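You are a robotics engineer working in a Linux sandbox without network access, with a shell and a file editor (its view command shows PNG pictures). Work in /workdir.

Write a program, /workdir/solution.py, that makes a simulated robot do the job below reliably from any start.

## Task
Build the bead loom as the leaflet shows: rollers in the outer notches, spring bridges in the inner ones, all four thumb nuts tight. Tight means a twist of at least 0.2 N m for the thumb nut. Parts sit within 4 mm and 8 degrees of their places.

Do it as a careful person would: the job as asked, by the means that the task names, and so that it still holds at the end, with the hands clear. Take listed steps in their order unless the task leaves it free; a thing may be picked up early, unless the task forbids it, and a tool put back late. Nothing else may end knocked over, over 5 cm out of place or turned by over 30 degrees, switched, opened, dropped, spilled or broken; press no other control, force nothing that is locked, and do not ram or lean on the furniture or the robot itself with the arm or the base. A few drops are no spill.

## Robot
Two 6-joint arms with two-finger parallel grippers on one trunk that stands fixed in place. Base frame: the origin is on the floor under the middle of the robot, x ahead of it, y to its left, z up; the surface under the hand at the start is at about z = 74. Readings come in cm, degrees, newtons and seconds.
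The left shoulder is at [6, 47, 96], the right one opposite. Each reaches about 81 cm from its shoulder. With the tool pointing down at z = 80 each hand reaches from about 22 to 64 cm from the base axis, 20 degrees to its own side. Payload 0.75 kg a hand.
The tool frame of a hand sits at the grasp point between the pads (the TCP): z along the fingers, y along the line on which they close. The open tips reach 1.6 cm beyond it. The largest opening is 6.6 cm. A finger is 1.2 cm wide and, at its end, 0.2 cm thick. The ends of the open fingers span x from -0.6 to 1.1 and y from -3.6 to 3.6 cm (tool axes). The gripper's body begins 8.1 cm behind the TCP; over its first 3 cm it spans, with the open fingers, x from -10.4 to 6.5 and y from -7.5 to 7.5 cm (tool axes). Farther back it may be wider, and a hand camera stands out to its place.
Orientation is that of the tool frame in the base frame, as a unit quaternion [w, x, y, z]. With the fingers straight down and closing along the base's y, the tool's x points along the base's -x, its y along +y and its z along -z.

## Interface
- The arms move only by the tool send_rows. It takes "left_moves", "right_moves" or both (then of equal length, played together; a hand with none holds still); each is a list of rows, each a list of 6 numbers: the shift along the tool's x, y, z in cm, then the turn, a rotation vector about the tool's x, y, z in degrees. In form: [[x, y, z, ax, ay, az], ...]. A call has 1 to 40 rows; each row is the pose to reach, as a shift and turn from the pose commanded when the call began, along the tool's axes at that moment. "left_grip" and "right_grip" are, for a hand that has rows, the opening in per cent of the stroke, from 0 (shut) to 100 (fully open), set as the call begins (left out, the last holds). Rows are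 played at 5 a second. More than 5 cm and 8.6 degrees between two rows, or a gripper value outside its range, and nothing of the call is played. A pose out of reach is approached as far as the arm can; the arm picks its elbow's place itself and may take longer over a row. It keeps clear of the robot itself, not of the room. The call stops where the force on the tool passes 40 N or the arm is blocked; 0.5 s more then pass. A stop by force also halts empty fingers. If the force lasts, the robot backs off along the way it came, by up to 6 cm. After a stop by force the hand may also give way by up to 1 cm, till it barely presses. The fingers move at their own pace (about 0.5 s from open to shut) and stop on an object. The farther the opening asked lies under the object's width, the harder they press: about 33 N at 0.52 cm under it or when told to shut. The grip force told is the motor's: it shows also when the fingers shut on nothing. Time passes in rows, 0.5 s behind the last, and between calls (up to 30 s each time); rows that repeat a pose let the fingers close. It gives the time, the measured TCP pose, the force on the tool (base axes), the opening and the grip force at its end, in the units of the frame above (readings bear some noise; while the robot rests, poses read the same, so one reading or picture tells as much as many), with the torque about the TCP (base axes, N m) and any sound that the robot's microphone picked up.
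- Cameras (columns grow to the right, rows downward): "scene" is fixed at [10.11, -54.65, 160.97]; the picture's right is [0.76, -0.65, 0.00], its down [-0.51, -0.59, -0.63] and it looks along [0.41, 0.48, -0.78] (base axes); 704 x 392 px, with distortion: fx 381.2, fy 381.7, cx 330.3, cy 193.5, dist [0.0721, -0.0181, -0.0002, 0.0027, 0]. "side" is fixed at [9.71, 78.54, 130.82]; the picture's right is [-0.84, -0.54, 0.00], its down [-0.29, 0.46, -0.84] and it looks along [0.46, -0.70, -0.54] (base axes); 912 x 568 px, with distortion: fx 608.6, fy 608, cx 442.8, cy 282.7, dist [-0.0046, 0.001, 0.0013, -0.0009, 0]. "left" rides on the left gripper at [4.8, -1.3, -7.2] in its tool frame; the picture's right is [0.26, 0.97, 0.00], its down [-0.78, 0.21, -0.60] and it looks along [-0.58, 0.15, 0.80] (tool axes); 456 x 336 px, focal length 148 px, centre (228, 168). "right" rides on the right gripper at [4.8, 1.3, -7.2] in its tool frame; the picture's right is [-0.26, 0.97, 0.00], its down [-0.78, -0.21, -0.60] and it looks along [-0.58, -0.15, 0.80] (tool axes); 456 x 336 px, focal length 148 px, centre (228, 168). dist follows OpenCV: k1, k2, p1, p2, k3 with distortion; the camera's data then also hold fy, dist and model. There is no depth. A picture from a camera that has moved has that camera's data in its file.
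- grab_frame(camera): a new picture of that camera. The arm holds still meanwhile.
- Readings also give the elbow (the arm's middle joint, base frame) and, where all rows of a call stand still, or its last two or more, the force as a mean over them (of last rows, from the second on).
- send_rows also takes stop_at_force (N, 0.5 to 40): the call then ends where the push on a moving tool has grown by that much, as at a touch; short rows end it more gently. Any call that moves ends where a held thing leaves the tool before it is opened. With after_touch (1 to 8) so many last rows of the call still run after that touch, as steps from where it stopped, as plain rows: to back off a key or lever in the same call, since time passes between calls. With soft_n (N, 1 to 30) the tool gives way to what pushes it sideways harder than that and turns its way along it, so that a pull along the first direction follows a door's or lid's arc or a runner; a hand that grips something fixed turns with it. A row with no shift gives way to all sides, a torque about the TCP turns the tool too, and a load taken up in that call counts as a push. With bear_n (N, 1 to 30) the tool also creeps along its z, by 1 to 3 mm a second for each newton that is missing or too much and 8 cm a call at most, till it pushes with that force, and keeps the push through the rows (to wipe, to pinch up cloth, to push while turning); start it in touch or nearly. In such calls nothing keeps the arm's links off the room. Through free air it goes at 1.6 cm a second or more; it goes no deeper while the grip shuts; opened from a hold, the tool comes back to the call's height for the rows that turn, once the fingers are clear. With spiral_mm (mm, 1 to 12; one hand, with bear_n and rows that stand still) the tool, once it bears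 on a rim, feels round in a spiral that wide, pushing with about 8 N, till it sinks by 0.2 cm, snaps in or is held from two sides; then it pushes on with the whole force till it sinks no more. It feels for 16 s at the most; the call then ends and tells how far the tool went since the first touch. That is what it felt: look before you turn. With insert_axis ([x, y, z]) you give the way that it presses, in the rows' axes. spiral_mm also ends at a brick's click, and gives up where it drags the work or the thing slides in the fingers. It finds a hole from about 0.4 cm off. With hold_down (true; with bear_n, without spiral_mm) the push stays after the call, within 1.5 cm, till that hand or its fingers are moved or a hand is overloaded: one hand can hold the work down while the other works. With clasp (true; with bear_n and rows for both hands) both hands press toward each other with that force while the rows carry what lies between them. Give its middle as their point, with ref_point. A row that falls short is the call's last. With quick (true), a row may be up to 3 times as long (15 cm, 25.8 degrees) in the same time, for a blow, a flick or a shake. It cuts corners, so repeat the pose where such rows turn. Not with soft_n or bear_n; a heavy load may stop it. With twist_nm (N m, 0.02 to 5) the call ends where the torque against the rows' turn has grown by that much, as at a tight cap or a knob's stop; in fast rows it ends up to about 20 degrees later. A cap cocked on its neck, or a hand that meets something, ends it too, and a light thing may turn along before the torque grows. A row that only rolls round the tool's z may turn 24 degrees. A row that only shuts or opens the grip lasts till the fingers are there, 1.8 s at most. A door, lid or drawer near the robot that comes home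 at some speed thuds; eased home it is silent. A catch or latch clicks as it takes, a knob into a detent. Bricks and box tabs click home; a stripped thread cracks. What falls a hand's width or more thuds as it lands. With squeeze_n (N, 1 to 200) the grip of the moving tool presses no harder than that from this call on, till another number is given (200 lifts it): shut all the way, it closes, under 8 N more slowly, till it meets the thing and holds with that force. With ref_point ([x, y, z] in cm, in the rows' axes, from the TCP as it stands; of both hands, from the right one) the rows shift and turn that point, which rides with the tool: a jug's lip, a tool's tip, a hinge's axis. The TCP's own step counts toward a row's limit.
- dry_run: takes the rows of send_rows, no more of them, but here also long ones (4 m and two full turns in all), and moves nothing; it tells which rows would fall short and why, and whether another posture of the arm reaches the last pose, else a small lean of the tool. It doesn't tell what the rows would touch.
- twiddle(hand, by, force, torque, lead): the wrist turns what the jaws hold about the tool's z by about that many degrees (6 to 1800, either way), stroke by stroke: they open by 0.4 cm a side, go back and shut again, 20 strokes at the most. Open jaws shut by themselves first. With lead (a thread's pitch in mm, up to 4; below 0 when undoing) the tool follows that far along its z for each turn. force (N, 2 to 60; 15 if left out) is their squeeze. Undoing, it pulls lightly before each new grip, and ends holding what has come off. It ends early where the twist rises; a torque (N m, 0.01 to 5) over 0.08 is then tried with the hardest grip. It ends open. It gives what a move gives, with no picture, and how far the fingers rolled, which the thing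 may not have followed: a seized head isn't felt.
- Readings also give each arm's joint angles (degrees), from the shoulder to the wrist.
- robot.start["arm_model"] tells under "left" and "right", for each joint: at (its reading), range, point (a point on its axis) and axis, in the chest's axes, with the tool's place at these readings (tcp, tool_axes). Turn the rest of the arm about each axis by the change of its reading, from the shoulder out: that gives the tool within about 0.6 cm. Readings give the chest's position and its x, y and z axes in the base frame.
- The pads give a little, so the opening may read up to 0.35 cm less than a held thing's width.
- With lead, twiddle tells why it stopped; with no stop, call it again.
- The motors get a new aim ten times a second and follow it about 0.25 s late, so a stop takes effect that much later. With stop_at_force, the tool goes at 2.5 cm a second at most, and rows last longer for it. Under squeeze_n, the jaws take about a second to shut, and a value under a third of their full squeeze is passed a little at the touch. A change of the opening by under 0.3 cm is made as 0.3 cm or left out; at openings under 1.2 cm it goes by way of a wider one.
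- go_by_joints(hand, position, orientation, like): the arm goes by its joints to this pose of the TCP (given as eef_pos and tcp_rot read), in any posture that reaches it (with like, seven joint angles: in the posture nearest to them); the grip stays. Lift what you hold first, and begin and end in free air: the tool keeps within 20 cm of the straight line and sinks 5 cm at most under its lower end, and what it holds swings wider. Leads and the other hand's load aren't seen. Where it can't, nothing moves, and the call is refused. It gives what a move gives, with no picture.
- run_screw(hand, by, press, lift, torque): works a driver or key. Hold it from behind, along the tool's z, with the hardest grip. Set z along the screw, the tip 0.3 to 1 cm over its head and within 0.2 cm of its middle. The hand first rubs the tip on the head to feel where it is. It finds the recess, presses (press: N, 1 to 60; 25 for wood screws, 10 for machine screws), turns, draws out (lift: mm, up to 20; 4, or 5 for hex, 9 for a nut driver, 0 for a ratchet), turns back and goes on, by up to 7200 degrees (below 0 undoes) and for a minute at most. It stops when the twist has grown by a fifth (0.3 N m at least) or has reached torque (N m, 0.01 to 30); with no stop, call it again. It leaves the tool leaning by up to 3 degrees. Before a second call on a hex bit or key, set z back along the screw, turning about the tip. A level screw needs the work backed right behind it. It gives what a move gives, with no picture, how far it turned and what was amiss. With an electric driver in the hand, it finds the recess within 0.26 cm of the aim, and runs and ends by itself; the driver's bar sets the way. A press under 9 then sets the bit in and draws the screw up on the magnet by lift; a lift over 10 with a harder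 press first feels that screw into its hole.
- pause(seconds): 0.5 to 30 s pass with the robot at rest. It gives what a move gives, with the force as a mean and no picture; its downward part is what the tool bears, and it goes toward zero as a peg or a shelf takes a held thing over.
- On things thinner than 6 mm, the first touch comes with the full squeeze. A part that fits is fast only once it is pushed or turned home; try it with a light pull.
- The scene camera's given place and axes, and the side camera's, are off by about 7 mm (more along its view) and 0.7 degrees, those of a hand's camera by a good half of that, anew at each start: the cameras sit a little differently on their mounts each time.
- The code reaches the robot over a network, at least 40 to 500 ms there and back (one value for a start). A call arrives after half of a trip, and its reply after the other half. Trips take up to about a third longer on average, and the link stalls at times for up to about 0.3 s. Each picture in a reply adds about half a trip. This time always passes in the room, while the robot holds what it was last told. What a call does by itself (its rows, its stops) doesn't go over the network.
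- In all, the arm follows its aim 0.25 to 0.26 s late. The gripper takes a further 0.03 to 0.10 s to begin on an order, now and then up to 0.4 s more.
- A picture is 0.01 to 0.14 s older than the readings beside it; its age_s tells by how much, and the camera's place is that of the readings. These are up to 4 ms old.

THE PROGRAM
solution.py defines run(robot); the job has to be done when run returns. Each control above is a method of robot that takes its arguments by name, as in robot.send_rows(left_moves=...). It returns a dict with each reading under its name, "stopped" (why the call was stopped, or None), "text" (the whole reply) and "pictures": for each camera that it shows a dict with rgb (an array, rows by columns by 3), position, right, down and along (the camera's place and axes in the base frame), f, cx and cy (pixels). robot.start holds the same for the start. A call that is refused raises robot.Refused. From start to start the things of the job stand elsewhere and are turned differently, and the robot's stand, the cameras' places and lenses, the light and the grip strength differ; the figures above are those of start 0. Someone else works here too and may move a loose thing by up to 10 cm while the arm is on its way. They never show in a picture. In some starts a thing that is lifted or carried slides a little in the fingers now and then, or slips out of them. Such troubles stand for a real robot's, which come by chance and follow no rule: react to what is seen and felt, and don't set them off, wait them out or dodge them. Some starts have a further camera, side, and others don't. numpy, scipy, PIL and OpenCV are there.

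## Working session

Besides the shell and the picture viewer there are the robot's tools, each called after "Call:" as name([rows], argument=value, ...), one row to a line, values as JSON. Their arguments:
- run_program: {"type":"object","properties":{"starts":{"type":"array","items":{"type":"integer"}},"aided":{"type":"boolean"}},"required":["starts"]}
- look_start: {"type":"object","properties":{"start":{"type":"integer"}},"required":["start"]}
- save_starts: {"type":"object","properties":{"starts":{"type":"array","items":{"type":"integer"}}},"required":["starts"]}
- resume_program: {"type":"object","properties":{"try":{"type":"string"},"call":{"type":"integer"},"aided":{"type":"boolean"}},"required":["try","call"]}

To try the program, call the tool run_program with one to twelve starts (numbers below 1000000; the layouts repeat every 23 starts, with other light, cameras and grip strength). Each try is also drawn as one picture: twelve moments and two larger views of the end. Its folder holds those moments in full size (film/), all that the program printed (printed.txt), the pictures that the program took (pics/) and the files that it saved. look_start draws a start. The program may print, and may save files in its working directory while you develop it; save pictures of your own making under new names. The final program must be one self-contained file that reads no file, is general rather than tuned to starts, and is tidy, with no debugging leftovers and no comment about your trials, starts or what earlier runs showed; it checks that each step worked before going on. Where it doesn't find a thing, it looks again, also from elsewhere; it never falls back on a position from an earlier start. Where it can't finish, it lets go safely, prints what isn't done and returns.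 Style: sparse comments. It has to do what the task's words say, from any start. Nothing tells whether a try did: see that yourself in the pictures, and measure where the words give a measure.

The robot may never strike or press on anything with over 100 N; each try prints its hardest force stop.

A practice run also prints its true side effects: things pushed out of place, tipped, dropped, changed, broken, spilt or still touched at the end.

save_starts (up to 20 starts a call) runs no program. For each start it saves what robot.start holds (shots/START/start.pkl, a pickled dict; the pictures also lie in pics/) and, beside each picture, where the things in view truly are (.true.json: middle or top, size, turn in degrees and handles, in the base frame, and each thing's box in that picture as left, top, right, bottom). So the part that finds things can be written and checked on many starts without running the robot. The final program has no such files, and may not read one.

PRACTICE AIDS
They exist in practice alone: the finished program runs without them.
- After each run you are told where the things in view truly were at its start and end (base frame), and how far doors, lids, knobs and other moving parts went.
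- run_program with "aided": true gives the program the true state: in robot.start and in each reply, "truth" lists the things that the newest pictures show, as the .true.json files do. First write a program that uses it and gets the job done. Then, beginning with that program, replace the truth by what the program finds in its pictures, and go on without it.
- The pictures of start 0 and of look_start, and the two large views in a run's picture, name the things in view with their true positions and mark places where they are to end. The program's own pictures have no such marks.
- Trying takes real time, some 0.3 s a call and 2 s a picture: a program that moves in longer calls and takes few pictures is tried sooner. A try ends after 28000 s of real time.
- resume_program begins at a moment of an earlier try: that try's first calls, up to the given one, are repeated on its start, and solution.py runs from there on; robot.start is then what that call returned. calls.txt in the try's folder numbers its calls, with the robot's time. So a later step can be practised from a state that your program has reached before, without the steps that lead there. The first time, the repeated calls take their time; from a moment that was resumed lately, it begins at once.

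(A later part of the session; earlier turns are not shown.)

Call:
run_program(starts=[46,49,53,54,55,56,57,58,59,60,66,68], aided=true)

```text
start 46: the program ran to its end; ended at 2315 s after 1070 calls; force stops 0; side effects: none; picture: runs/016_start46/film.png
truly, at the start (base frame, cm): loom base middle [48.8, -2.4, 78.4], turned -98.0 degrees; warp roller middle [42.8, 45.1, 75.1], turned 106.0 degrees; spring bridge middle [51.5, 30.4, 76.3], turned 89.0 degrees; loom cheek middle [65.4, 29.9, 77.5], turned -178.0 degrees; clamp bar middle [58.2, 23.2, 75.3], turned -85.0 degrees; loom cheek middle [77.5, 36.8, 76.7], turned 108.0 degrees; clamp bar middle [54.7, 22.9, 75.3], turned 104.0 degrees; warp roller middle [41.5, -42.4, 75.6], turned -37.0 degrees; spring bridge middle [47.7, -26.1, 76.3], turned -159.0 degrees; loom cheek middle [64.0, -22.8, 77.5], turned -33.0 degrees; clamp bar middle [53.6, -24.1, 75.3], turned 66.0 degrees; loom cheek middle [63.1, -38.9, 77.5], turned -86.0 degrees; clamp bar middle [56.3, -37.7, 75.3], turned -39.0 degrees; thumb nut middle [42.4, 19.2, 75.3], turned 95.0 degrees; thumb nut middle [61.5, 34.6, 75.5], turned 115.0 degrees; thumb nut middle [40.6, -23.2, 74.8], turned -178.0 degrees
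truly, at the end (base frame, cm): loom base middle [35.8, 2.1, 78.4], turned -79.0 degrees; warp roller middle [33.7, 13.6, 80.0], turned 101.0 degrees; spring bridge middle [34.4, 10.0, 81.1], turned 101.0 degrees; loom cheek middle [29.2, 11.0, 78.2], turned 101.0 degrees; clamp bar middle [38.6, 12.8, 81.0], turned -79.0 degrees; loom cheek middle [38.6, 12.7, 78.2], turned 101.0 degrees; clamp bar middle [29.2, 11.0, 81.0], turned 100.0 degrees; warp roller middle [38.1, -9.5, 80.0], turned -80.0 degrees; spring bridge middle [37.4, -6.0, 81.1], turned 100.0 degrees; loom cheek middle [42.4, -6.9, 78.2], turned 101.0 degrees; clamp bar middle [32.9, -8.6, 81.0], turned 98.0 degrees; loom cheek middle [32.9, -8.6, 78.2], turned -80.0 degrees; clamp bar middle [42.3, -6.9, 81.0], turned 101.0 degrees; thumb nut middle [38.6, 12.8, 82.3], turned 138.0 degrees; thumb nut middle [29.2, 11.0, 82.3], turned 56.0 degrees; thumb nut middle [32.9, -8.7, 82.3], turned -113.0 degrees
Again: no loose bar is in sight
Again: the base is not where it was
Again: the nut is not tight on its bar
The loom is built and all four nuts are tight.
seated ccccrrbbbbbbnnnn cpu 239 ['236852']

start 49: the program ran to its end; ended at 1369 s after 633 calls; force stops 0; side effects: none; picture: runs/016_start49/film.png
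truly, at the start (base frame, cm): loom base middle [42.5, -9.6, 78.4], turned 177.0 degrees; warp roller middle [41.6, 27.3, 75.9], turned 82.0 degrees; spring bridge middle [30.7, 27.3, 74.6], turned -31.0 degrees; loom cheek middle [53.0, 18.4, 77.5], turned -88.0 degrees; clamp bar middle [47.3, 18.2, 75.3], turned -88.0 degrees; loom cheek middle [64.7, 30.5, 76.7], turned 161.0 degrees; clamp bar middle [41.8, 18.0, 75.3], turned -88.0 degrees; warp roller middle [32.5, -46.4, 75.9], turned 67.0 degrees; spring bridge middle [30.6, -39.2, 76.2], turned -89.0 degrees; loom cheek middle [69.1, -43.0, 76.7], turned 51.0 degrees; clamp bar middle [47.7, -41.7, 75.3], turned -32.0 degrees; loom cheek middle [51.9, -30.4, 77.5], turned -65.0 degrees; clamp bar middle [30.3, -32.7, 75.2], turned 9.0 degrees; thumb nut middle [32.0, 10.9, 74.7], turned -175.0 degrees; thumb nut middle [50.7, 30.9, 75.5], turned 81.0 degrees; thumb nut middle [43.9, -23.9, 74.7], turned -141.0 degrees
truly, at the end (base frame, cm): loom base middle [32.3, -6.0, 78.4], turned 91.0 degrees; warp roller middle [32.0, 5.8, 80.0], turned 91.0 degrees; spring bridge middle [31.0, 27.3, 74.6], turned 0.0 degrees; loom cheek middle [27.2, 4.0, 78.2], turned -89.0 degrees; clamp bar middle [48.2, 18.1, 75.3], turned -88.0 degrees; loom cheek middle [36.9, 4.1, 78.2], turned 91.0 degrees; clamp bar middle [42.8, 18.0, 75.3], turned -88.0 degrees; warp roller middle [32.7, -17.8, 80.0], turned 91.0 degrees; spring bridge middle [32.5, -14.1, 81.1], turned -89.0 degrees; loom cheek middle [37.3, -15.8, 78.2], turned -89.0 degrees; clamp bar middle [47.7, -41.7, 75.3], turned -32.0 degrees; loom cheek middle [27.7, -16.0, 78.2], turned 91.0 degrees; clamp bar middle [30.3, -32.7, 75.2], turned 9.0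 degrees; thumb nut middle [32.0, 10.9, 74.7], turned -175.0 degrees; thumb nut middle [51.7, 30.8, 75.5], turned 81.0 degrees; thumb nut middle [43.9, -23.9, 74.7], turned -141.0 degrees
Again: the fingers did not close on the bridge
Again: the bridge does not look as it should
Again: the bridge does not look as it should
Again: the bridge does not look as it should
Again: the bridge does not look as it should
Again: the bridge does not look as it should
Again: the bridge does not look as it should
Again: the bridge does not look as it should
Not done: 1 bridge(s) not in place, 4 bar(s) not in place, 4 nut(s) not in place, 4 nut(s) not tight
seated ccccrr-b-------- cpu 261 ['230180']

start 53: the program ran to its end; ended at 1692 s after 751 calls; force stops 0; side effects: none; picture: runs/016_start53/film.png
truly, at the start (base frame, cm): loom base middle [53.7, -6.9, 78.4], turned 177.0 degrees; warp roller middle [53.9, 23.8, 75.9], turned 141.0 degrees; spring bridge middle [40.4, 15.8, 75.5], turned -179.0 degrees; loom cheek middle [62.0, 12.3, 77.5], turned -90.0 degrees; clamp bar middle [56.3, 12.3, 75.3], turned -90.0 degrees; loom cheek middle [76.1, 23.2, 76.7], turned 112.0 degrees; clamp bar middle [50.8, 12.3, 75.3], turned -90.0 degrees; warp roller middle [46.7, -48.2, 75.9], turned -86.0 degrees; spring bridge middle [54.1, -42.5, 76.3], turned 69.0 degrees; loom cheek middle [63.8, -32.3, 77.5], turned -116.0 degrees; clamp bar middle [56.3, -35.3, 75.3], turned -90.0 degrees; loom cheek middle [68.8, -49.3, 75.3], turned 52.0 degrees; clamp bar middle [50.8, -35.3, 75.3], turned -90.0 degrees; thumb nut middle [56.6, 4.6, 74.7], turned 117.0 degrees; thumb nut middle [45.0, 14.9, 75.5], turned 90.0 degrees; thumb nut middle [40.5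, -29.0, 74.7], turned -7.0 degrees
truly, at the end (base frame, cm): loom base middle [36.2, -5.4, 78.4], turned 101.0 degrees; warp roller middle [33.7, 6.2, 80.0], turned 101.0 degrees; spring bridge middle [40.4, 15.8, 75.5], turned -179.0 degrees; loom cheek middle [29.4, 3.5, 78.2], turned -79.0 degrees; clamp bar middle [56.3, 12.3, 75.3], turned -90.0 degrees; loom cheek middle [38.8, 5.4, 78.2], turned -79.0 degrees; clamp bar middle [50.8, 12.3, 75.3], turned -90.0 degrees; warp roller middle [38.5, -17.0, 80.0], turned -79.0 degrees; spring bridge middle [37.8, -13.3, 81.1], turned 101.0 degrees; loom cheek middle [33.4, -16.1, 78.2], turned -79.0 degrees; clamp bar middle [56.3, -35.3, 75.3], turned -90.0 degrees; loom cheek middle [42.9, -14.2, 78.2], turned 101.0 degrees; clamp bar middle [50.8, -35.3, 75.3], turned -90.0 degrees; thumb nut middle [56.6, 4.6, 74.7], turned 117.0 degrees; thumb nut middle [45.0, 14.9, 75.5], turned 90.0 degrees; thumb nut middle [40.5, -29.0, 74.7], turned -7.0 degrees
Again: the roller has slipped out
Again: no loose bridge is in sight
Again: no loose bridge is in sight
Again: there is no way to take a bridge
Again: no loose bridge is in sight
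Again: no loose bridge is in sight
Again: no loose bridge is in sight
Again: no loose bridge is in sight
Again: no loose bridge is in sight
Not done: 1 bridge(s) not in place, 4 bar(s) not in place, 4 nut(s) not in place, 4 nut(s) not tight
seated ccccrr-b-------- cpu 281 ['231800']

start 54: the program ran to its end; ended at 1111 s after 543 calls; force stops 0; side effects: none; picture: runs/016_start54/film.png
truly, at the start (base frame, cm): loom base middle [47.9, 7.5, 78.4], turned 8.0 degrees; warp roller middle [44.5, 41.0, 75.9], turned -83.0 degrees; spring bridge middle [45.1, 36.1, 76.3], turned -83.0 degrees; loom cheek middle [65.6, 39.9, 76.7], turned -90.0 degrees; clamp bar middle [55.1, 37.0, 75.3], turned -42.0 degrees; loom cheek middle [71.8, 39.1, 76.7], turned -111.0 degrees; clamp bar middle [47.4, 28.6, 75.3], turned -83.0 degrees; warp roller middle [50.5, -32.5, 75.9], turned -94.0 degrees; spring bridge middle [50.8, -27.5, 76.3], turned -94.0 degrees; loom cheek middle [63.7, -20.6, 77.5], turned -94.0 degrees; clamp bar middle [58.1, -20.2, 75.3], turned -94.0 degrees; loom cheek middle [70.4, -33.1, 74.9], turned -105.0 degrees; clamp bar middle [52.6, -19.9, 75.3], turned -94.0 degrees; thumb nut middle [45.8, 19.7, 74.7], turned 93.0 degrees; thumb nut middle [40.8, 29.8, 75.5], turned -101.0 degrees; thumb nut middle [48.6, -16.3, 75.5], turned 26.0 degrees
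truly, at the end (base frame, cm): loom base middle [37.5, 1.5, 78.4], turned 81.0 degrees; warp roller middle [44.5, 41.0, 75.9], turned -83.0 degrees; spring bridge middle [45.1, 36.1, 76.3], turned -83.0 degrees; loom cheek middle [34.4, 12.1, 78.2], turned 80.0 degrees; clamp bar middle [55.1, 37.0, 75.3], turned -42.0 degrees; loom cheek middle [43.8, 10.6, 78.2], turned 80.0 degrees; clamp bar middle [47.4, 28.6, 75.3], turned -83.0 degrees; warp roller middle [50.5, -32.4, 75.9], turned -94.0 degrees; spring bridge middle [50.8, -27.5, 76.3], turned -94.0 degrees; loom cheek middle [31.1, -7.6, 78.2], turned 80.0 degrees; clamp bar middle [58.1, -20.2, 75.3], turned -94.0 degrees; loom cheek middle [70.4, -33.1, 74.9], turned -105.0 degrees; clamp bar middle [52.6, -19.9, 75.3], turned -94.0 degrees; thumb nut middle [45.8, 19.7, 74.7], turned 93.0 degrees; thumb nut middle [40.8, 29.8, 75.5], turned -101.0 degrees; thumb nut middle [48.6, -16.3, 75.5], turned 26.0 degrees
Again: there is no way to take a cheek
Again: there is no way to take a cheek
Again: there is no way to take a cheek
Again: there is no way to take a cheek
Again: there is no way to take a cheek
Again: there is no way to take a cheek
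Again: there is no way to take a cheek
Again: there is no way to take a cheek
Not done: 1 cheek(s) not in place, 2 roller(s) not in place, 2 bridge(s) not in place, 4 bar(s) not in place, 4 nut(s) not in place, 4 nut(s) not tight
seated -ccc------------ cpu 280 ['226248']

start 55: the program ran to its end; ended at 1706 s after 1041 calls; force stops 0; side effects: none; picture: runs/016_start55/film.png
truly, at the start (base frame, cm): loom base middle [39.7, -2.1, 78.4], turned 126.0 degrees; warp roller middle [53.4, 35.4, 75.9], turned -114.0 degrees; spring bridge middle [44.5, 30.0, 76.3], turned -90.0 degrees; loom cheek middle [57.1, 27.7, 77.5], turned 140.0 degrees; clamp bar middle [44.9, 24.2, 75.3], turned 93.0 degrees; loom cheek middle [67.9, 34.6, 76.7], turned 56.0 degrees; clamp bar middle [35.3, 23.5, 74.5], turned -90.0 degrees; warp roller middle [44.5, -38.0, 75.9], turned -90.0 degrees; spring bridge middle [44.5, -33.0, 76.3], turned -90.0 degrees; loom cheek middle [57.5, -21.1, 77.5], turned 74.0 degrees; clamp bar middle [51.1, -22.4, 75.3], turned -86.0 degrees; loom cheek middle [58.4, -32.4, 77.5], turned -42.0 degrees; clamp bar middle [42.5, -26.9, 75.3], turned -5.0 degrees; thumb nut middle [33.5, 17.2, 74.7], turned 49.0 degrees; thumb nut middle [40.5, 22.2, 75.5], turned -15.0 degrees; thumb nut middle [35.5, -30.9, 74.8], turned 42.0 degrees
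truly, at the end (base frame, cm): loom base middle [36.1, -2.0, 78.4], turned 89.0 degrees; warp roller middle [36.4, 9.8, 80.0], turned -92.0 degrees; spring bridge middle [36.4, 6.1, 81.1], turned -92.0 degrees; loom cheek middle [31.6, 8.2, 78.2], turned 89.0 degrees; clamp bar middle [31.5, 8.2, 81.0], turned 88.0 degrees; loom cheek middle [41.1, 7.9, 78.2], turned -92.0 degrees; clamp bar middle [41.1, 7.8, 81.0], turned -88.0 degrees; warp roller middle [36.0, -13.8, 80.0], turned -92.0 degrees; spring bridge middle [35.7, -10.1, 81.1], turned -91.0 degrees; loom cheek middle [31.1, -11.9, 78.2], turned 89.0 degrees; clamp bar middle [40.6, -12.1, 81.0], turned -92.0 degrees; loom cheek middle [40.7, -12.1, 78.2], turned 88.0 degrees; clamp bar middle [31.1, -11.9, 81.0], turned 90.0 degrees; thumb nut middle [41.1, 7.9, 82.3], turned 6.0 degrees; thumb nut middle [31.5, 8.1, 82.3], turned -59.0 degrees; thumb nut middle [40.7, -12.1, 82.3], turned 85.0 degrees
Again: the bar has slipped out
Again: the fingers did not close on the nut
Again: the fingers did not close on the nut
The loom is built and all four nuts are tight.
seated ccccrrbbbbbbnnnn cpu 215 ['235976']

start 56: the program ran to its end; ended at 1917 s after 1129 calls; force stops 0; side effects: care basket was pushed out of place; picture: runs/016_start56/film.png
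truly, at the start (base frame, cm): loom base middle [42.8, 5.6, 78.4], turned -93.0 degrees; warp roller middle [45.2, 41.8, 75.9], turned 61.0 degrees; spring bridge middle [39.5, 35.0, 76.3], turned -90.0 degrees; loom cheek middle [53.9, 28.7, 77.5], turned -123.0 degrees; clamp bar middle [46.3, 27.3, 75.3], turned -90.0 degrees; loom cheek middle [59.4, 41.2, 74.9], turned -76.0 degrees; clamp bar middle [37.9, 30.6, 75.3], turned -35.0 degrees; warp roller middle [41.6, -33.4, 75.9], turned -89.0 degrees; spring bridge middle [39.4, -26.4, 76.3], turned -88.0 degrees; loom cheek middle [54.0, -23.8, 77.5], turned -86.0 degrees; clamp bar middle [48.1, -20.6, 75.3], turned -89.0 degrees; loom cheek middle [56.3, -34.3, 77.5], turned 49.0 degrees; clamp bar middle [38.2, -19.0, 75.3], turned -163.0 degrees; thumb nut middle [33.2, 25.2, 75.5], turned -2.0 degrees; thumb nut middle [30.4, 31.8, 74.8], turned -36.0 degrees; thumb nut middle [30.4, -17.8, 74.7], turned 180.0 degrees
truly, at the end (base frame, cm): loom base middle [33.5, -45.4, 78.8], turned 116.0 degrees; warp roller middle [38.4, -56.1, 80.4], turned -63.0 degrees; spring bridge middle [36.8, -52.8, 81.4], turned 116.0 degrees; loom cheek middle [42.2, -52.3, 78.8], turned -64.0 degrees; clamp bar middle [33.5, -56.6, 81.1], turned 116.0 degrees; loom cheek middle [33.5, -56.5, 78.3], turned -64.0 degrees; clamp bar middle [42.0, -52.4, 81.6], turned 117.0 degrees; warp roller middle [28.1, -34.8, 80.4], turned 115.0 degrees; spring bridge middle [29.8, -38.2, 81.5], turned 116.0 degrees; loom cheek middle [24.8, -38.5, 78.3], turned 116.0 degrees; clamp bar middle [24.7, -38.6, 81.1], turned 117.0 degrees; loom cheek middle [33.4, -34.4, 78.8], turned -64.0 degrees; clamp bar middle [33.2, -34.5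, 81.6], turned 114.0 degrees; thumb nut middle [33.4, -56.6, 82.4], turned 164.0 degrees; thumb nut middle [42.0, -52.4, 83.5], turned 108.0 degrees; thumb nut middle [33.2, -34.4, 82.9], turned 34.0 degrees
Again: the base is not where it was
Again: the nut is not tight on its bar
Again: the nut is not tight on its bar
The loom is built and all four nuts are tight.
seated ccccrrbbbbbbnnnn cpu 222 ['233404']

start 57: the program ran to its end; ended at 2518 s after 1423 calls; force stops 0; side effects: none; picture: runs/016_start57/film.png
truly, at the start (base frame, cm): loom base middle [53.2, 10.1, 78.4], turned 85.0 degrees; warp roller middle [29.0, 50.8, 75.1], turned -15.0 degrees; spring bridge middle [44.5, 40.0, 76.3], turned -90.0 degrees; loom cheek middle [57.0, 32.3, 77.5], turned -90.0 degrees; clamp bar middle [55.1, 40.9, 75.3], turned -60.0 degrees; loom cheek middle [74.2, 44.1, 76.7], turned -137.0 degrees; clamp bar middle [45.8, 32.3, 75.3], turned -90.0 degrees; warp roller middle [43.5, -27.5, 75.9], turned -87.0 degrees; spring bridge middle [43.3, -22.5, 76.3], turned -87.0 degrees; loom cheek middle [57.2, -16.4, 77.5], turned -173.0 degrees; clamp bar middle [53.3, -23.2, 75.3], turned -85.0 degrees; loom cheek middle [69.5, -27.6, 76.7], turned -105.0 degrees; clamp bar middle [54.2, -10.7, 75.3], turned 117.0 degrees; thumb nut middle [28.8, 22.3, 74.7], turned 161.0 degrees; thumb nut middle [42.8, 45.0, 75.6], turned -45.0 degrees; thumb nut middle [36.0, -32.0, 74.8], turned -147.0 degrees
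truly, at the end (base frame, cm): loom base middle [33.8, -3.3, 78.4], turned 91.0 degrees; warp roller middle [33.8, 8.6, 80.0], turned -89.0 degrees; spring bridge middle [33.6, 4.9, 81.1], turned -89.0 degrees; loom cheek middle [28.9, 6.6, 78.2], turned -89.0 degrees; clamp bar middle [38.5, 6.8, 81.0], turned -95.0 degrees; loom cheek middle [38.5, 6.8, 78.2], turned 91.0 degrees; clamp bar middle [28.9, 6.6, 81.0], turned -93.0 degrees; warp roller middle [33.9, -15.1, 80.0], turned -89.0 degrees; spring bridge middle [33.8, -11.4, 81.1], turned -89.0 degrees; loom cheek middle [29.1, -13.4, 78.2], turned -90.0 degrees; clamp bar middle [38.8, -13.3, 81.0], turned 93.0 degrees; loom cheek middle [38.8, -13.3, 78.2], turned -89.0 degrees; clamp bar middle [29.2, -13.3, 81.0], turned 93.0 degrees; thumb nut middle [28.9, 6.6, 82.9], turned 170.0 degrees; thumb nut middle [29.3, 5.8, 84.3], turned 12.0 degrees; thumb nut middle [38.8, -13.3, 82.3], turned -1.0 degrees
Again: no loose roller is in sight
Again: the bar has slipped out
Again: the base is not where it was
Again: the fingers did not close on the nut
Again: the base is not where it was
Again: the fingers did not close on the nut
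Again: the base is not where it was
Again: the nut has shifted in the fingers
Again: no loose nut is in sight
Again: no loose nut is in sight
Not done: 1 nut(s) not in place, 2 nut(s) not tight
seated ccccrrbbbbbbnn-n cpu 347 ['250548']

start 58: the program ran to its end; ended at 1606 s after 826 calls; force stops 0; side effects: none; picture: runs/016_start58/film.png
truly, at the start (base frame, cm): loom base middle [40.7, -1.3, 78.4], turned 48.0 degrees; warp roller middle [44.5, 35.0, 75.9], turned -90.0 degrees; spring bridge middle [37.6, 27.2, 76.3], turned 82.0 degrees; loom cheek middle [57.0, 22.3, 77.5], turned -90.0 degrees; clamp bar middle [51.8, 24.5, 75.3], turned -14.0 degrees; loom cheek middle [73.1, 32.7, 76.7], turned -48.0 degrees; clamp bar middle [56.0, 32.8, 75.3], turned -49.0 degrees; warp roller middle [44.5, -38.0, 75.9], turned -90.0 degrees; spring bridge middle [44.5, -33.0, 76.3], turned -90.0 degrees; loom cheek middle [57.0, -25.3, 77.5], turned -90.0 degrees; clamp bar middle [52.7, -26.4, 75.3], turned 74.0 degrees; loom cheek middle [64.6, -39.2, 76.7], turned 25.0 degrees; clamp bar middle [49.0, -19.4, 74.9], turned 2.0 degrees; thumb nut middle [44.4, 16.4, 75.0], turned -173.0 degrees; thumb nut middle [35.6, 37.4, 74.8], turned -146.0 degrees; thumb nut middle [38.8, -19.6, 75.2], turned 129.0 degrees
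truly, at the end (base frame, cm): loom base middle [38.1, -1.3, 78.4], turned 87.0 degrees; warp roller middle [38.8, 10.5, 80.0], turned -93.0 degrees; spring bridge middle [38.5, 6.8, 81.1], turned 87.0 degrees; loom cheek middle [33.8, 8.9, 78.2], turned -93.0 degrees; clamp bar middle [33.8, 8.8, 81.0], turned -92.0 degrees; loom cheek middle [43.4, 8.4, 78.2], turned -92.0 degrees; clamp bar middle [43.4, 8.4, 81.0], turned -93.0 degrees; warp roller middle [37.6, -13.1, 80.0], turned -93.0 degrees; spring bridge middle [37.8, -9.4, 81.1], turned -93.0 degrees; loom cheek middle [32.9, -11.0, 78.2], turned -92.0 degrees; clamp bar middle [32.9, -11.0, 81.0], turned 87.0 degrees; loom cheek middle [42.5, -11.5, 78.2], turned 87.0 degrees; clamp bar middle [42.5, -11.4, 81.0], turned 88.0 degrees; thumb nut middle [44.4, 16.0, 75.0], turned -173.0 degrees; thumb nut middle [35.5, 37.3, 74.8], turned -151.0 degrees; thumb nut middle [38.8, -19.4, 75.1], turned 127.0 degrees
Again: there is no way to take a bridge
Again: the fingers did not close on the bar
Again: the bar has slipped out
Again: the fingers did not close on the bar
Again: no loose bar is in sight
Again: no loose bar is in sight
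Again: no loose bar is in sight
Again: no loose bar is in sight
Again: no loose bar is in sight
Not done: 1 bar(s) not in place, 4 nut(s) not in place, 4 nut(s) not tight
seated ccccrrbbbbb----- cpu 275 ['230952']

start 59: the program ran to its end; ended at 2266 s after 1233 calls; force stops 0; side effects: none; picture: runs/016_start59/film.png
truly, at the start (base frame, cm): loom base middle [43.0, -4.4, 78.4], turned 5.0 degrees; warp roller middle [44.5, 30.0, 75.9], turned -90.0 degrees; spring bridge middle [44.5, 25.0, 76.3], turned -90.0 degrees; loom cheek middle [58.9, 19.1, 77.5], turned -35.0 degrees; clamp bar middle [45.0, 19.6, 75.3], turned -84.0 degrees; loom cheek middle [64.9, 28.7, 76.7], turned -123.0 degrees; clamp bar middle [35.8, 25.3, 74.9], turned -93.0 degrees; warp roller middle [44.2, -57.2, 75.1], turned -58.0 degrees; spring bridge middle [44.4, -37.2, 76.3], turned -94.0 degrees; loom cheek middle [65.0, -44.5, 76.7], turned -172.0 degrees; clamp bar middle [37.5, -30.8, 75.3], turned -118.0 degrees; loom cheek middle [58.8, -33.0, 77.5], turned -171.0 degrees; clamp bar middle [54.2, -24.6, 75.1], turned -167.0 degrees; thumb nut middle [44.6, 10.8, 75.3], turned -2.0 degrees; thumb nut middle [52.1, 19.7, 75.5], turned -72.0 degrees; thumb nut middle [42.7, -23.4, 75.0], turned 31.0 degrees
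truly, at the end (base frame, cm): loom base middle [31.8, -2.7, 78.4], turned 91.0 degrees; warp roller middle [31.7, 9.1, 80.0], turned -89.0 degrees; spring bridge middle [31.7, 5.4, 81.1], turned -90.0 degrees; loom cheek middle [26.8, 7.2, 78.2], turned -89.0 degrees; clamp bar middle [26.8, 7.3, 81.0], turned -90.0 degrees; loom cheek middle [36.4, 7.3, 78.2], turned 91.0 degrees; clamp bar middle [36.4, 7.4, 81.0], turned -90.0 degrees; warp roller middle [32.1, -14.6, 80.0], turned -90.0 degrees; spring bridge middle [31.9, -10.9, 81.1], turned -90.0 degrees; loom cheek middle [36.7, -12.7, 78.2], turned -89.0 degrees; clamp bar middle [27.2, -12.8, 81.0], turned -86.0 degrees; loom cheek middle [27.1, -12.8, 78.2], turned -89.0 degrees; clamp bar middle [36.7, -12.7, 81.0], turned -87.0 degrees; thumb nut middle [36.5, 7.3, 82.3], turned -47.0 degrees; thumb nut middle [26.9, 7.2, 82.3], turned -164.0 degrees; thumb nut middle [36.8, -12.7, 82.3], turned 49.0 degrees
Again: no loose bar is in sight
Again: the fingers did not close on the bar
Again: the fingers did not close on the nut
Again: the nut has slipped out
Again: the base is not where it was
Again: the base is not where it was
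Again: the fingers did not close on the nut
The loom is built and all four nuts are tight.
seated ccccrrbbbbbbnnnn cpu 354 ['246864']

start 60: the program ran to its end; ended at 1112 s after 487 calls; force stops 0; side effects: none; picture: runs/016_start60/film.png
truly, at the start (base frame, cm): loom base middle [45.1, 7.6, 78.4], turned -23.0 degrees; warp roller middle [37.3, 50.3, 75.1], turned -74.0 degrees; spring bridge middle [44.5, 40.0, 76.3], turned -90.0 degrees; loom cheek middle [57.9, 35.3, 77.5], turned 26.0 degrees; clamp bar middle [50.1, 34.7, 75.3], turned 76.0 degrees; loom cheek middle [77.1, 43.7, 76.7], turned -108.0 degrees; clamp bar middle [45.8, 32.3, 75.3], turned -90.0 degrees; warp roller middle [40.4, -29.4, 75.9], turned -94.0 degrees; spring bridge middle [45.7, -22.1, 76.3], turned -93.0 degrees; loom cheek middle [58.4, -18.2, 77.5], turned -5.0 degrees; clamp bar middle [51.0, -9.4, 75.3], turned -86.0 degrees; loom cheek middle [58.2, -28.1, 77.5], turned -13.0 degrees; clamp bar middle [47.3, -14.5, 75.3], turned -93.0 degrees; thumb nut middle [35.0, 23.6, 74.7], turned 176.0 degrees; thumb nut middle [53.3, 48.5, 75.1], turned 110.0 degrees; thumb nut middle [42.2, -18.1, 75.5], turned -8.0 degrees
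truly, at the end (base frame, cm): loom base middle [33.2, 6.6, 78.4], turned -94.0 degrees; warp roller middle [37.3, 50.3, 75.1], turned -74.0 degrees; spring bridge middle [44.5, 40.0, 76.3], turned -90.0 degrees; loom cheek middle [29.1, 16.8, 78.2], turned -93.0 degrees; clamp bar middle [50.1, 34.7, 75.3], turned 76.0 degrees; loom cheek middle [77.1, 43.7, 76.7], turned -108.0 degrees; clamp bar middle [45.8, 32.3, 75.3], turned -90.0 degrees; warp roller middle [40.4, -29.4, 75.9], turned -94.0 degrees; spring bridge middle [45.7, -22.1, 76.3], turned -93.0 degrees; loom cheek middle [37.3, -3.7, 78.2], turned 87.0 degrees; clamp bar middle [50.6, -9.3, 75.2], turned -16.0 degrees; loom cheek middle [27.8, -3.0, 78.2], turned 86.0 degrees; clamp bar middle [47.3, -14.5, 75.3], turned -93.0 degrees; thumb nut middle [35.0, 23.6, 74.7], turned 176.0 degrees; thumb nut middle [53.3, 48.5, 75.1], turned 110.0 degrees; thumb nut middle [42.2, -18.1, 75.5], turned -8.0 degrees
Again: there is no way to take a cheek
Again: there is no way to take the cheek
Again: there is no way to take a cheek
Again: there is no way to take a cheek
Again: there is no way to take a cheek
Again: there is no way to take a cheek
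Again: there is no way to take a cheek
Again: there is no way to take a cheek
Not done: 1 cheek(s) not in place, 2 roller(s) not in place, 2 bridge(s) not in place, 4 bar(s) not in place, 4 nut(s) not in place, 4 nut(s) not tight
seated c-cc------------ cpu 247 ['226324']

start 66: the program ran to its end; ended at 1315 s after 706 calls; force stops 0; side effects: none; picture: runs/016_start66/film.png
truly, at the start (base frame, cm): loom base middle [42.6, 0.3, 78.4], turned 177.0 degrees; warp roller middle [38.3, 52.7, 75.1], turned -116.0 degrees; spring bridge middle [39.5, 35.0, 76.3], turned -90.0 degrees; loom cheek middle [52.8, 28.9, 77.5], turned -41.0 degrees; clamp bar middle [42.6, 29.7, 75.3], turned -121.0 degrees; loom cheek middle [53.5, 38.3, 77.5], turned -136.0 degrees; clamp bar middle [30.8, 26.4, 74.9], turned -88.0 degrees; warp roller middle [46.1, -34.5, 75.9], turned 109.0 degrees; spring bridge middle [39.5, -28.0, 76.3], turned -90.0 degrees; loom cheek middle [52.3, -22.8, 77.5], turned 79.0 degrees; clamp bar middle [42.2, -14.1, 74.9], turned 178.0 degrees; loom cheek middle [63.2, -32.3, 76.7], turned -46.0 degrees; clamp bar middle [33.5, -34.4, 75.3], turned 86.0 degrees; thumb nut middle [37.4, 22.5, 75.5], turned 152.0 degrees; thumb nut middle [35.7, 28.7, 75.5], turned -150.0 degrees; thumb nut middle [33.4, -13.8, 75.3], turned -5.0 degrees
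truly, at the end (base frame, cm): loom base middle [35.7, 3.4, 78.4], turned 93.0 degrees; warp roller middle [35.2, 15.2, 80.0], turned -88.0 degrees; spring bridge middle [35.4, 11.6, 81.1], turned -88.0 degrees; loom cheek middle [30.5, 13.2, 78.2], turned -88.0 degrees; clamp bar middle [30.5, 13.2, 81.0], turned 93.0 degrees; loom cheek middle [40.1, 13.6, 78.2], turned 93.0 degrees; clamp bar middle [25.0, 32.4, 74.5], turned -91.0 degrees; warp roller middle [36.4, -8.5, 80.0], turned 92.0 degrees; spring bridge middle [36.0, -4.8, 81.1], turned -88.0 degrees; loom cheek middle [31.4, -6.8, 78.2], turned 93.0 degrees; clamp bar middle [41.0, -6.5, 81.0], turned 93.0 degrees; loom cheek middle [41.0, -6.4, 78.2], turned 93.0 degrees; clamp bar middle [31.4, -6.8, 81.0], turned 92.0 degrees; thumb nut middle [37.4, 22.5, 75.5], turned 152.0 degrees; thumb nut middle [35.7, 28.7, 75.5], turned -150.0 degrees; thumb nut middle [33.4, -13.8, 75.3], turned -5.0 degrees
Again: the fingers did not close on the bar
Again: no loose bar is in sight
Again: no loose bar is in sight
Again: no loose bar is in sight
Again: no loose bar is in sight
Again: no loose bar is in sight
Again: no loose bar is in sight
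Again: no loose bar is in sight
Not done: 1 bar(s) not in place, 4 nut(s) not in place, 4 nut(s) not tight
seated ccccrrbbb-bb---- cpu 247 ['232532']

start 68: the program ran to its end; ended at 1467 s after 755 calls; force stops 0; side effects: none; picture: runs/016_start68/film.png
truly, at the start (base frame, cm): loom base middle [43.9, -4.2, 78.4], turned -9.0 degrees; warp roller middle [44.5, 25.0, 75.9], turned -90.0 degrees; spring bridge middle [54.6, 30.6, 74.6], turned -81.0 degrees; loom cheek middle [66.6, 24.3, 76.7], turned -157.0 degrees; clamp bar middle [51.3, 12.3, 75.3], turned -90.0 degrees; loom cheek middle [57.0, 22.7, 77.5], turned -90.0 degrees; clamp bar middle [46.6, 13.9, 75.3], turned -97.0 degrees; warp roller middle [39.8, -52.2, 75.6], turned 16.0 degrees; spring bridge middle [40.1, -36.1, 76.3], turned -179.0 degrees; loom cheek middle [57.0, -35.3, 77.5], turned -90.0 degrees; clamp bar middle [51.6, -37.6, 75.3], turned -72.0 degrees; loom cheek middle [58.5, -46.4, 77.5], turned 53.0 degrees; clamp bar middle [45.8, -35.3, 75.3], turned -90.0 degrees; thumb nut middle [29.7, 9.7, 74.7], turned -71.0 degrees; thumb nut middle [41.9, 13.5, 75.5], turned -155.0 degrees; thumb nut middle [35.9, -30.9, 75.0], turned 101.0 degrees
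truly, at the end (base frame, cm): loom base middle [34.7, -12.4, 78.4], turned -79.0 degrees; warp roller middle [32.5, -0.9, 80.1], turned -79.0 degrees; spring bridge middle [54.6, 30.6, 74.6], turned -81.0 degrees; loom cheek middle [41.2, -21.3, 78.2], turned -80.0 degrees; clamp bar middle [51.2, 12.2, 75.3], turned -90.0 degrees; loom cheek middle [31.8, -23.1, 78.2], turned 101.0 degrees; clamp bar middle [46.5, 13.9, 75.3], turned -97.0 degrees; warp roller middle [36.9, -24.0, 80.0], turned 100.0 degrees; spring bridge middle [36.3, -20.4, 81.6], turned 102.0 degrees; loom cheek middle [37.5, -1.8, 78.2], turned -79.0 degrees; clamp bar middle [51.6, -37.6, 75.3], turned -72.0 degrees; loom cheek middle [28.1, -3.5, 78.2], turned 101.0 degrees; clamp bar middle [45.8, -35.3, 75.3], turned -90.0 degrees; thumb nut middle [29.7, 9.7, 74.7], turned -71.0 degrees; thumb nut middle [41.8, 13.5, 75.5], turned -155.0 degrees; thumb nut middle [35.9, -30.9, 75.0], turned 101.0 degrees
Again: the cheek does not go into its seat
Again: no loose bridge is in sight
Again: the bridge is no longer where it was
Again: no loose bridge is in sight
Again: the bridge does not look as it should
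Again: the bridge does not look as it should
Again: no loose bridge is in sight
Again: the bridge is no longer where it was
Again: the bridge does not look as it should
Not done: 2 bridge(s) not in place, 4 bar(s) not in place, 4 nut(s) not in place, 4 nut(s) not tight
seated ccccrr---------- cpu 278 ['231124']
```

```bash
cd /workdir && wc -l src/*.py && ls runs | tail -30 && ls data nets tools && df -h . | tail -1
```

```text
   78 src/a_math.py
  122 src/b_shapes.py
   78 src/c_arm.py
   56 src/d_net.py
  319 src/e_fit.py
  265 src/f_scene.py
  189 src/g_plan.py
  157 src/h_motion.py
  212 src/i_job.py
  238 src/j_build.py
  102 src/k_seat.py
   58 src/l_nut.py
   92 src/m_run.py
 1966 total
012_start9
013_start1
013_start15
013_start21
013_start5
014_start1
015_start0
015_start10
015_start11
015_start12
015_start13
015_start2
015_start20
015_start22
015_start3
015_start6
015_start7
015_start8
016_start46
016_start49
016_start53
016_start54
016_start55
016_start56
016_start57
016_start58
016_start59
016_start60
016_start66
016_start68
data:
005_start2.npz
005_start2_l.npy
005_start2_r.npy
005_start4.npz
005_start4_l.npy
005_start4_r.npy
005_start6.npz
005_start6_l.npy
005_start6_r.npy
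006_start0.npz
006_start0_l.npy
006_start0_r.npy
006_start11.npz
006_start11_l.npy
006_start11_r.npy
006_start12.npz
006_start12_l.npy
006_start12_r.npy
006_start13.npz
006_start13_l.npy
006_start13_r.npy
006_start18.npz
006_start18_l.npy
006_start18_r.npy
006_start20.npz
006_start20_l.npy
006_start20_r.npy
006_start22.npz
006_start22_l.npy
006_start22_r.npy
006_start3.npz
006_start3_l.npy
006_start3_r.npy
006_start7.npz
006_start7_l.npy
006_start7_r.npy
006_start8.npz
006_start8_l.npy
006_start8_r.npy
012_start1_l.npy
012_start21_l.npy
012_start4.npz
012_start4_l.npy
012_start9_l.npy

nets:
n1.pkl
n1.pkl.txt
n2.log
n2.pkl
n2.pkl.txt
net.txt

tools:
chkm.py
chkm2.py
chock.py
common.py
dims.py
dims2.py
ed.py
fing.py
fing2.py
fitcams.py
fr.py
fr2.py
kin.py
label0.py
label1.py
label2.py
lib.py
lib0.py
mounts.pkl
moved.py
off.py
ortho.py
resume.py
showlab.py
shownet.py
side.py
st.py
sv.py
sv2.py
sv3.py
sv4.py
t_basket.py
t_chain.py
t_crowd.py
t_held.py
t_leaf.py
t_plan.py
t_scene.py
t_slide.py
t_sticky.py
tr.py
train.py
/dev/vda        252G  4.4G   77G   6% /
```

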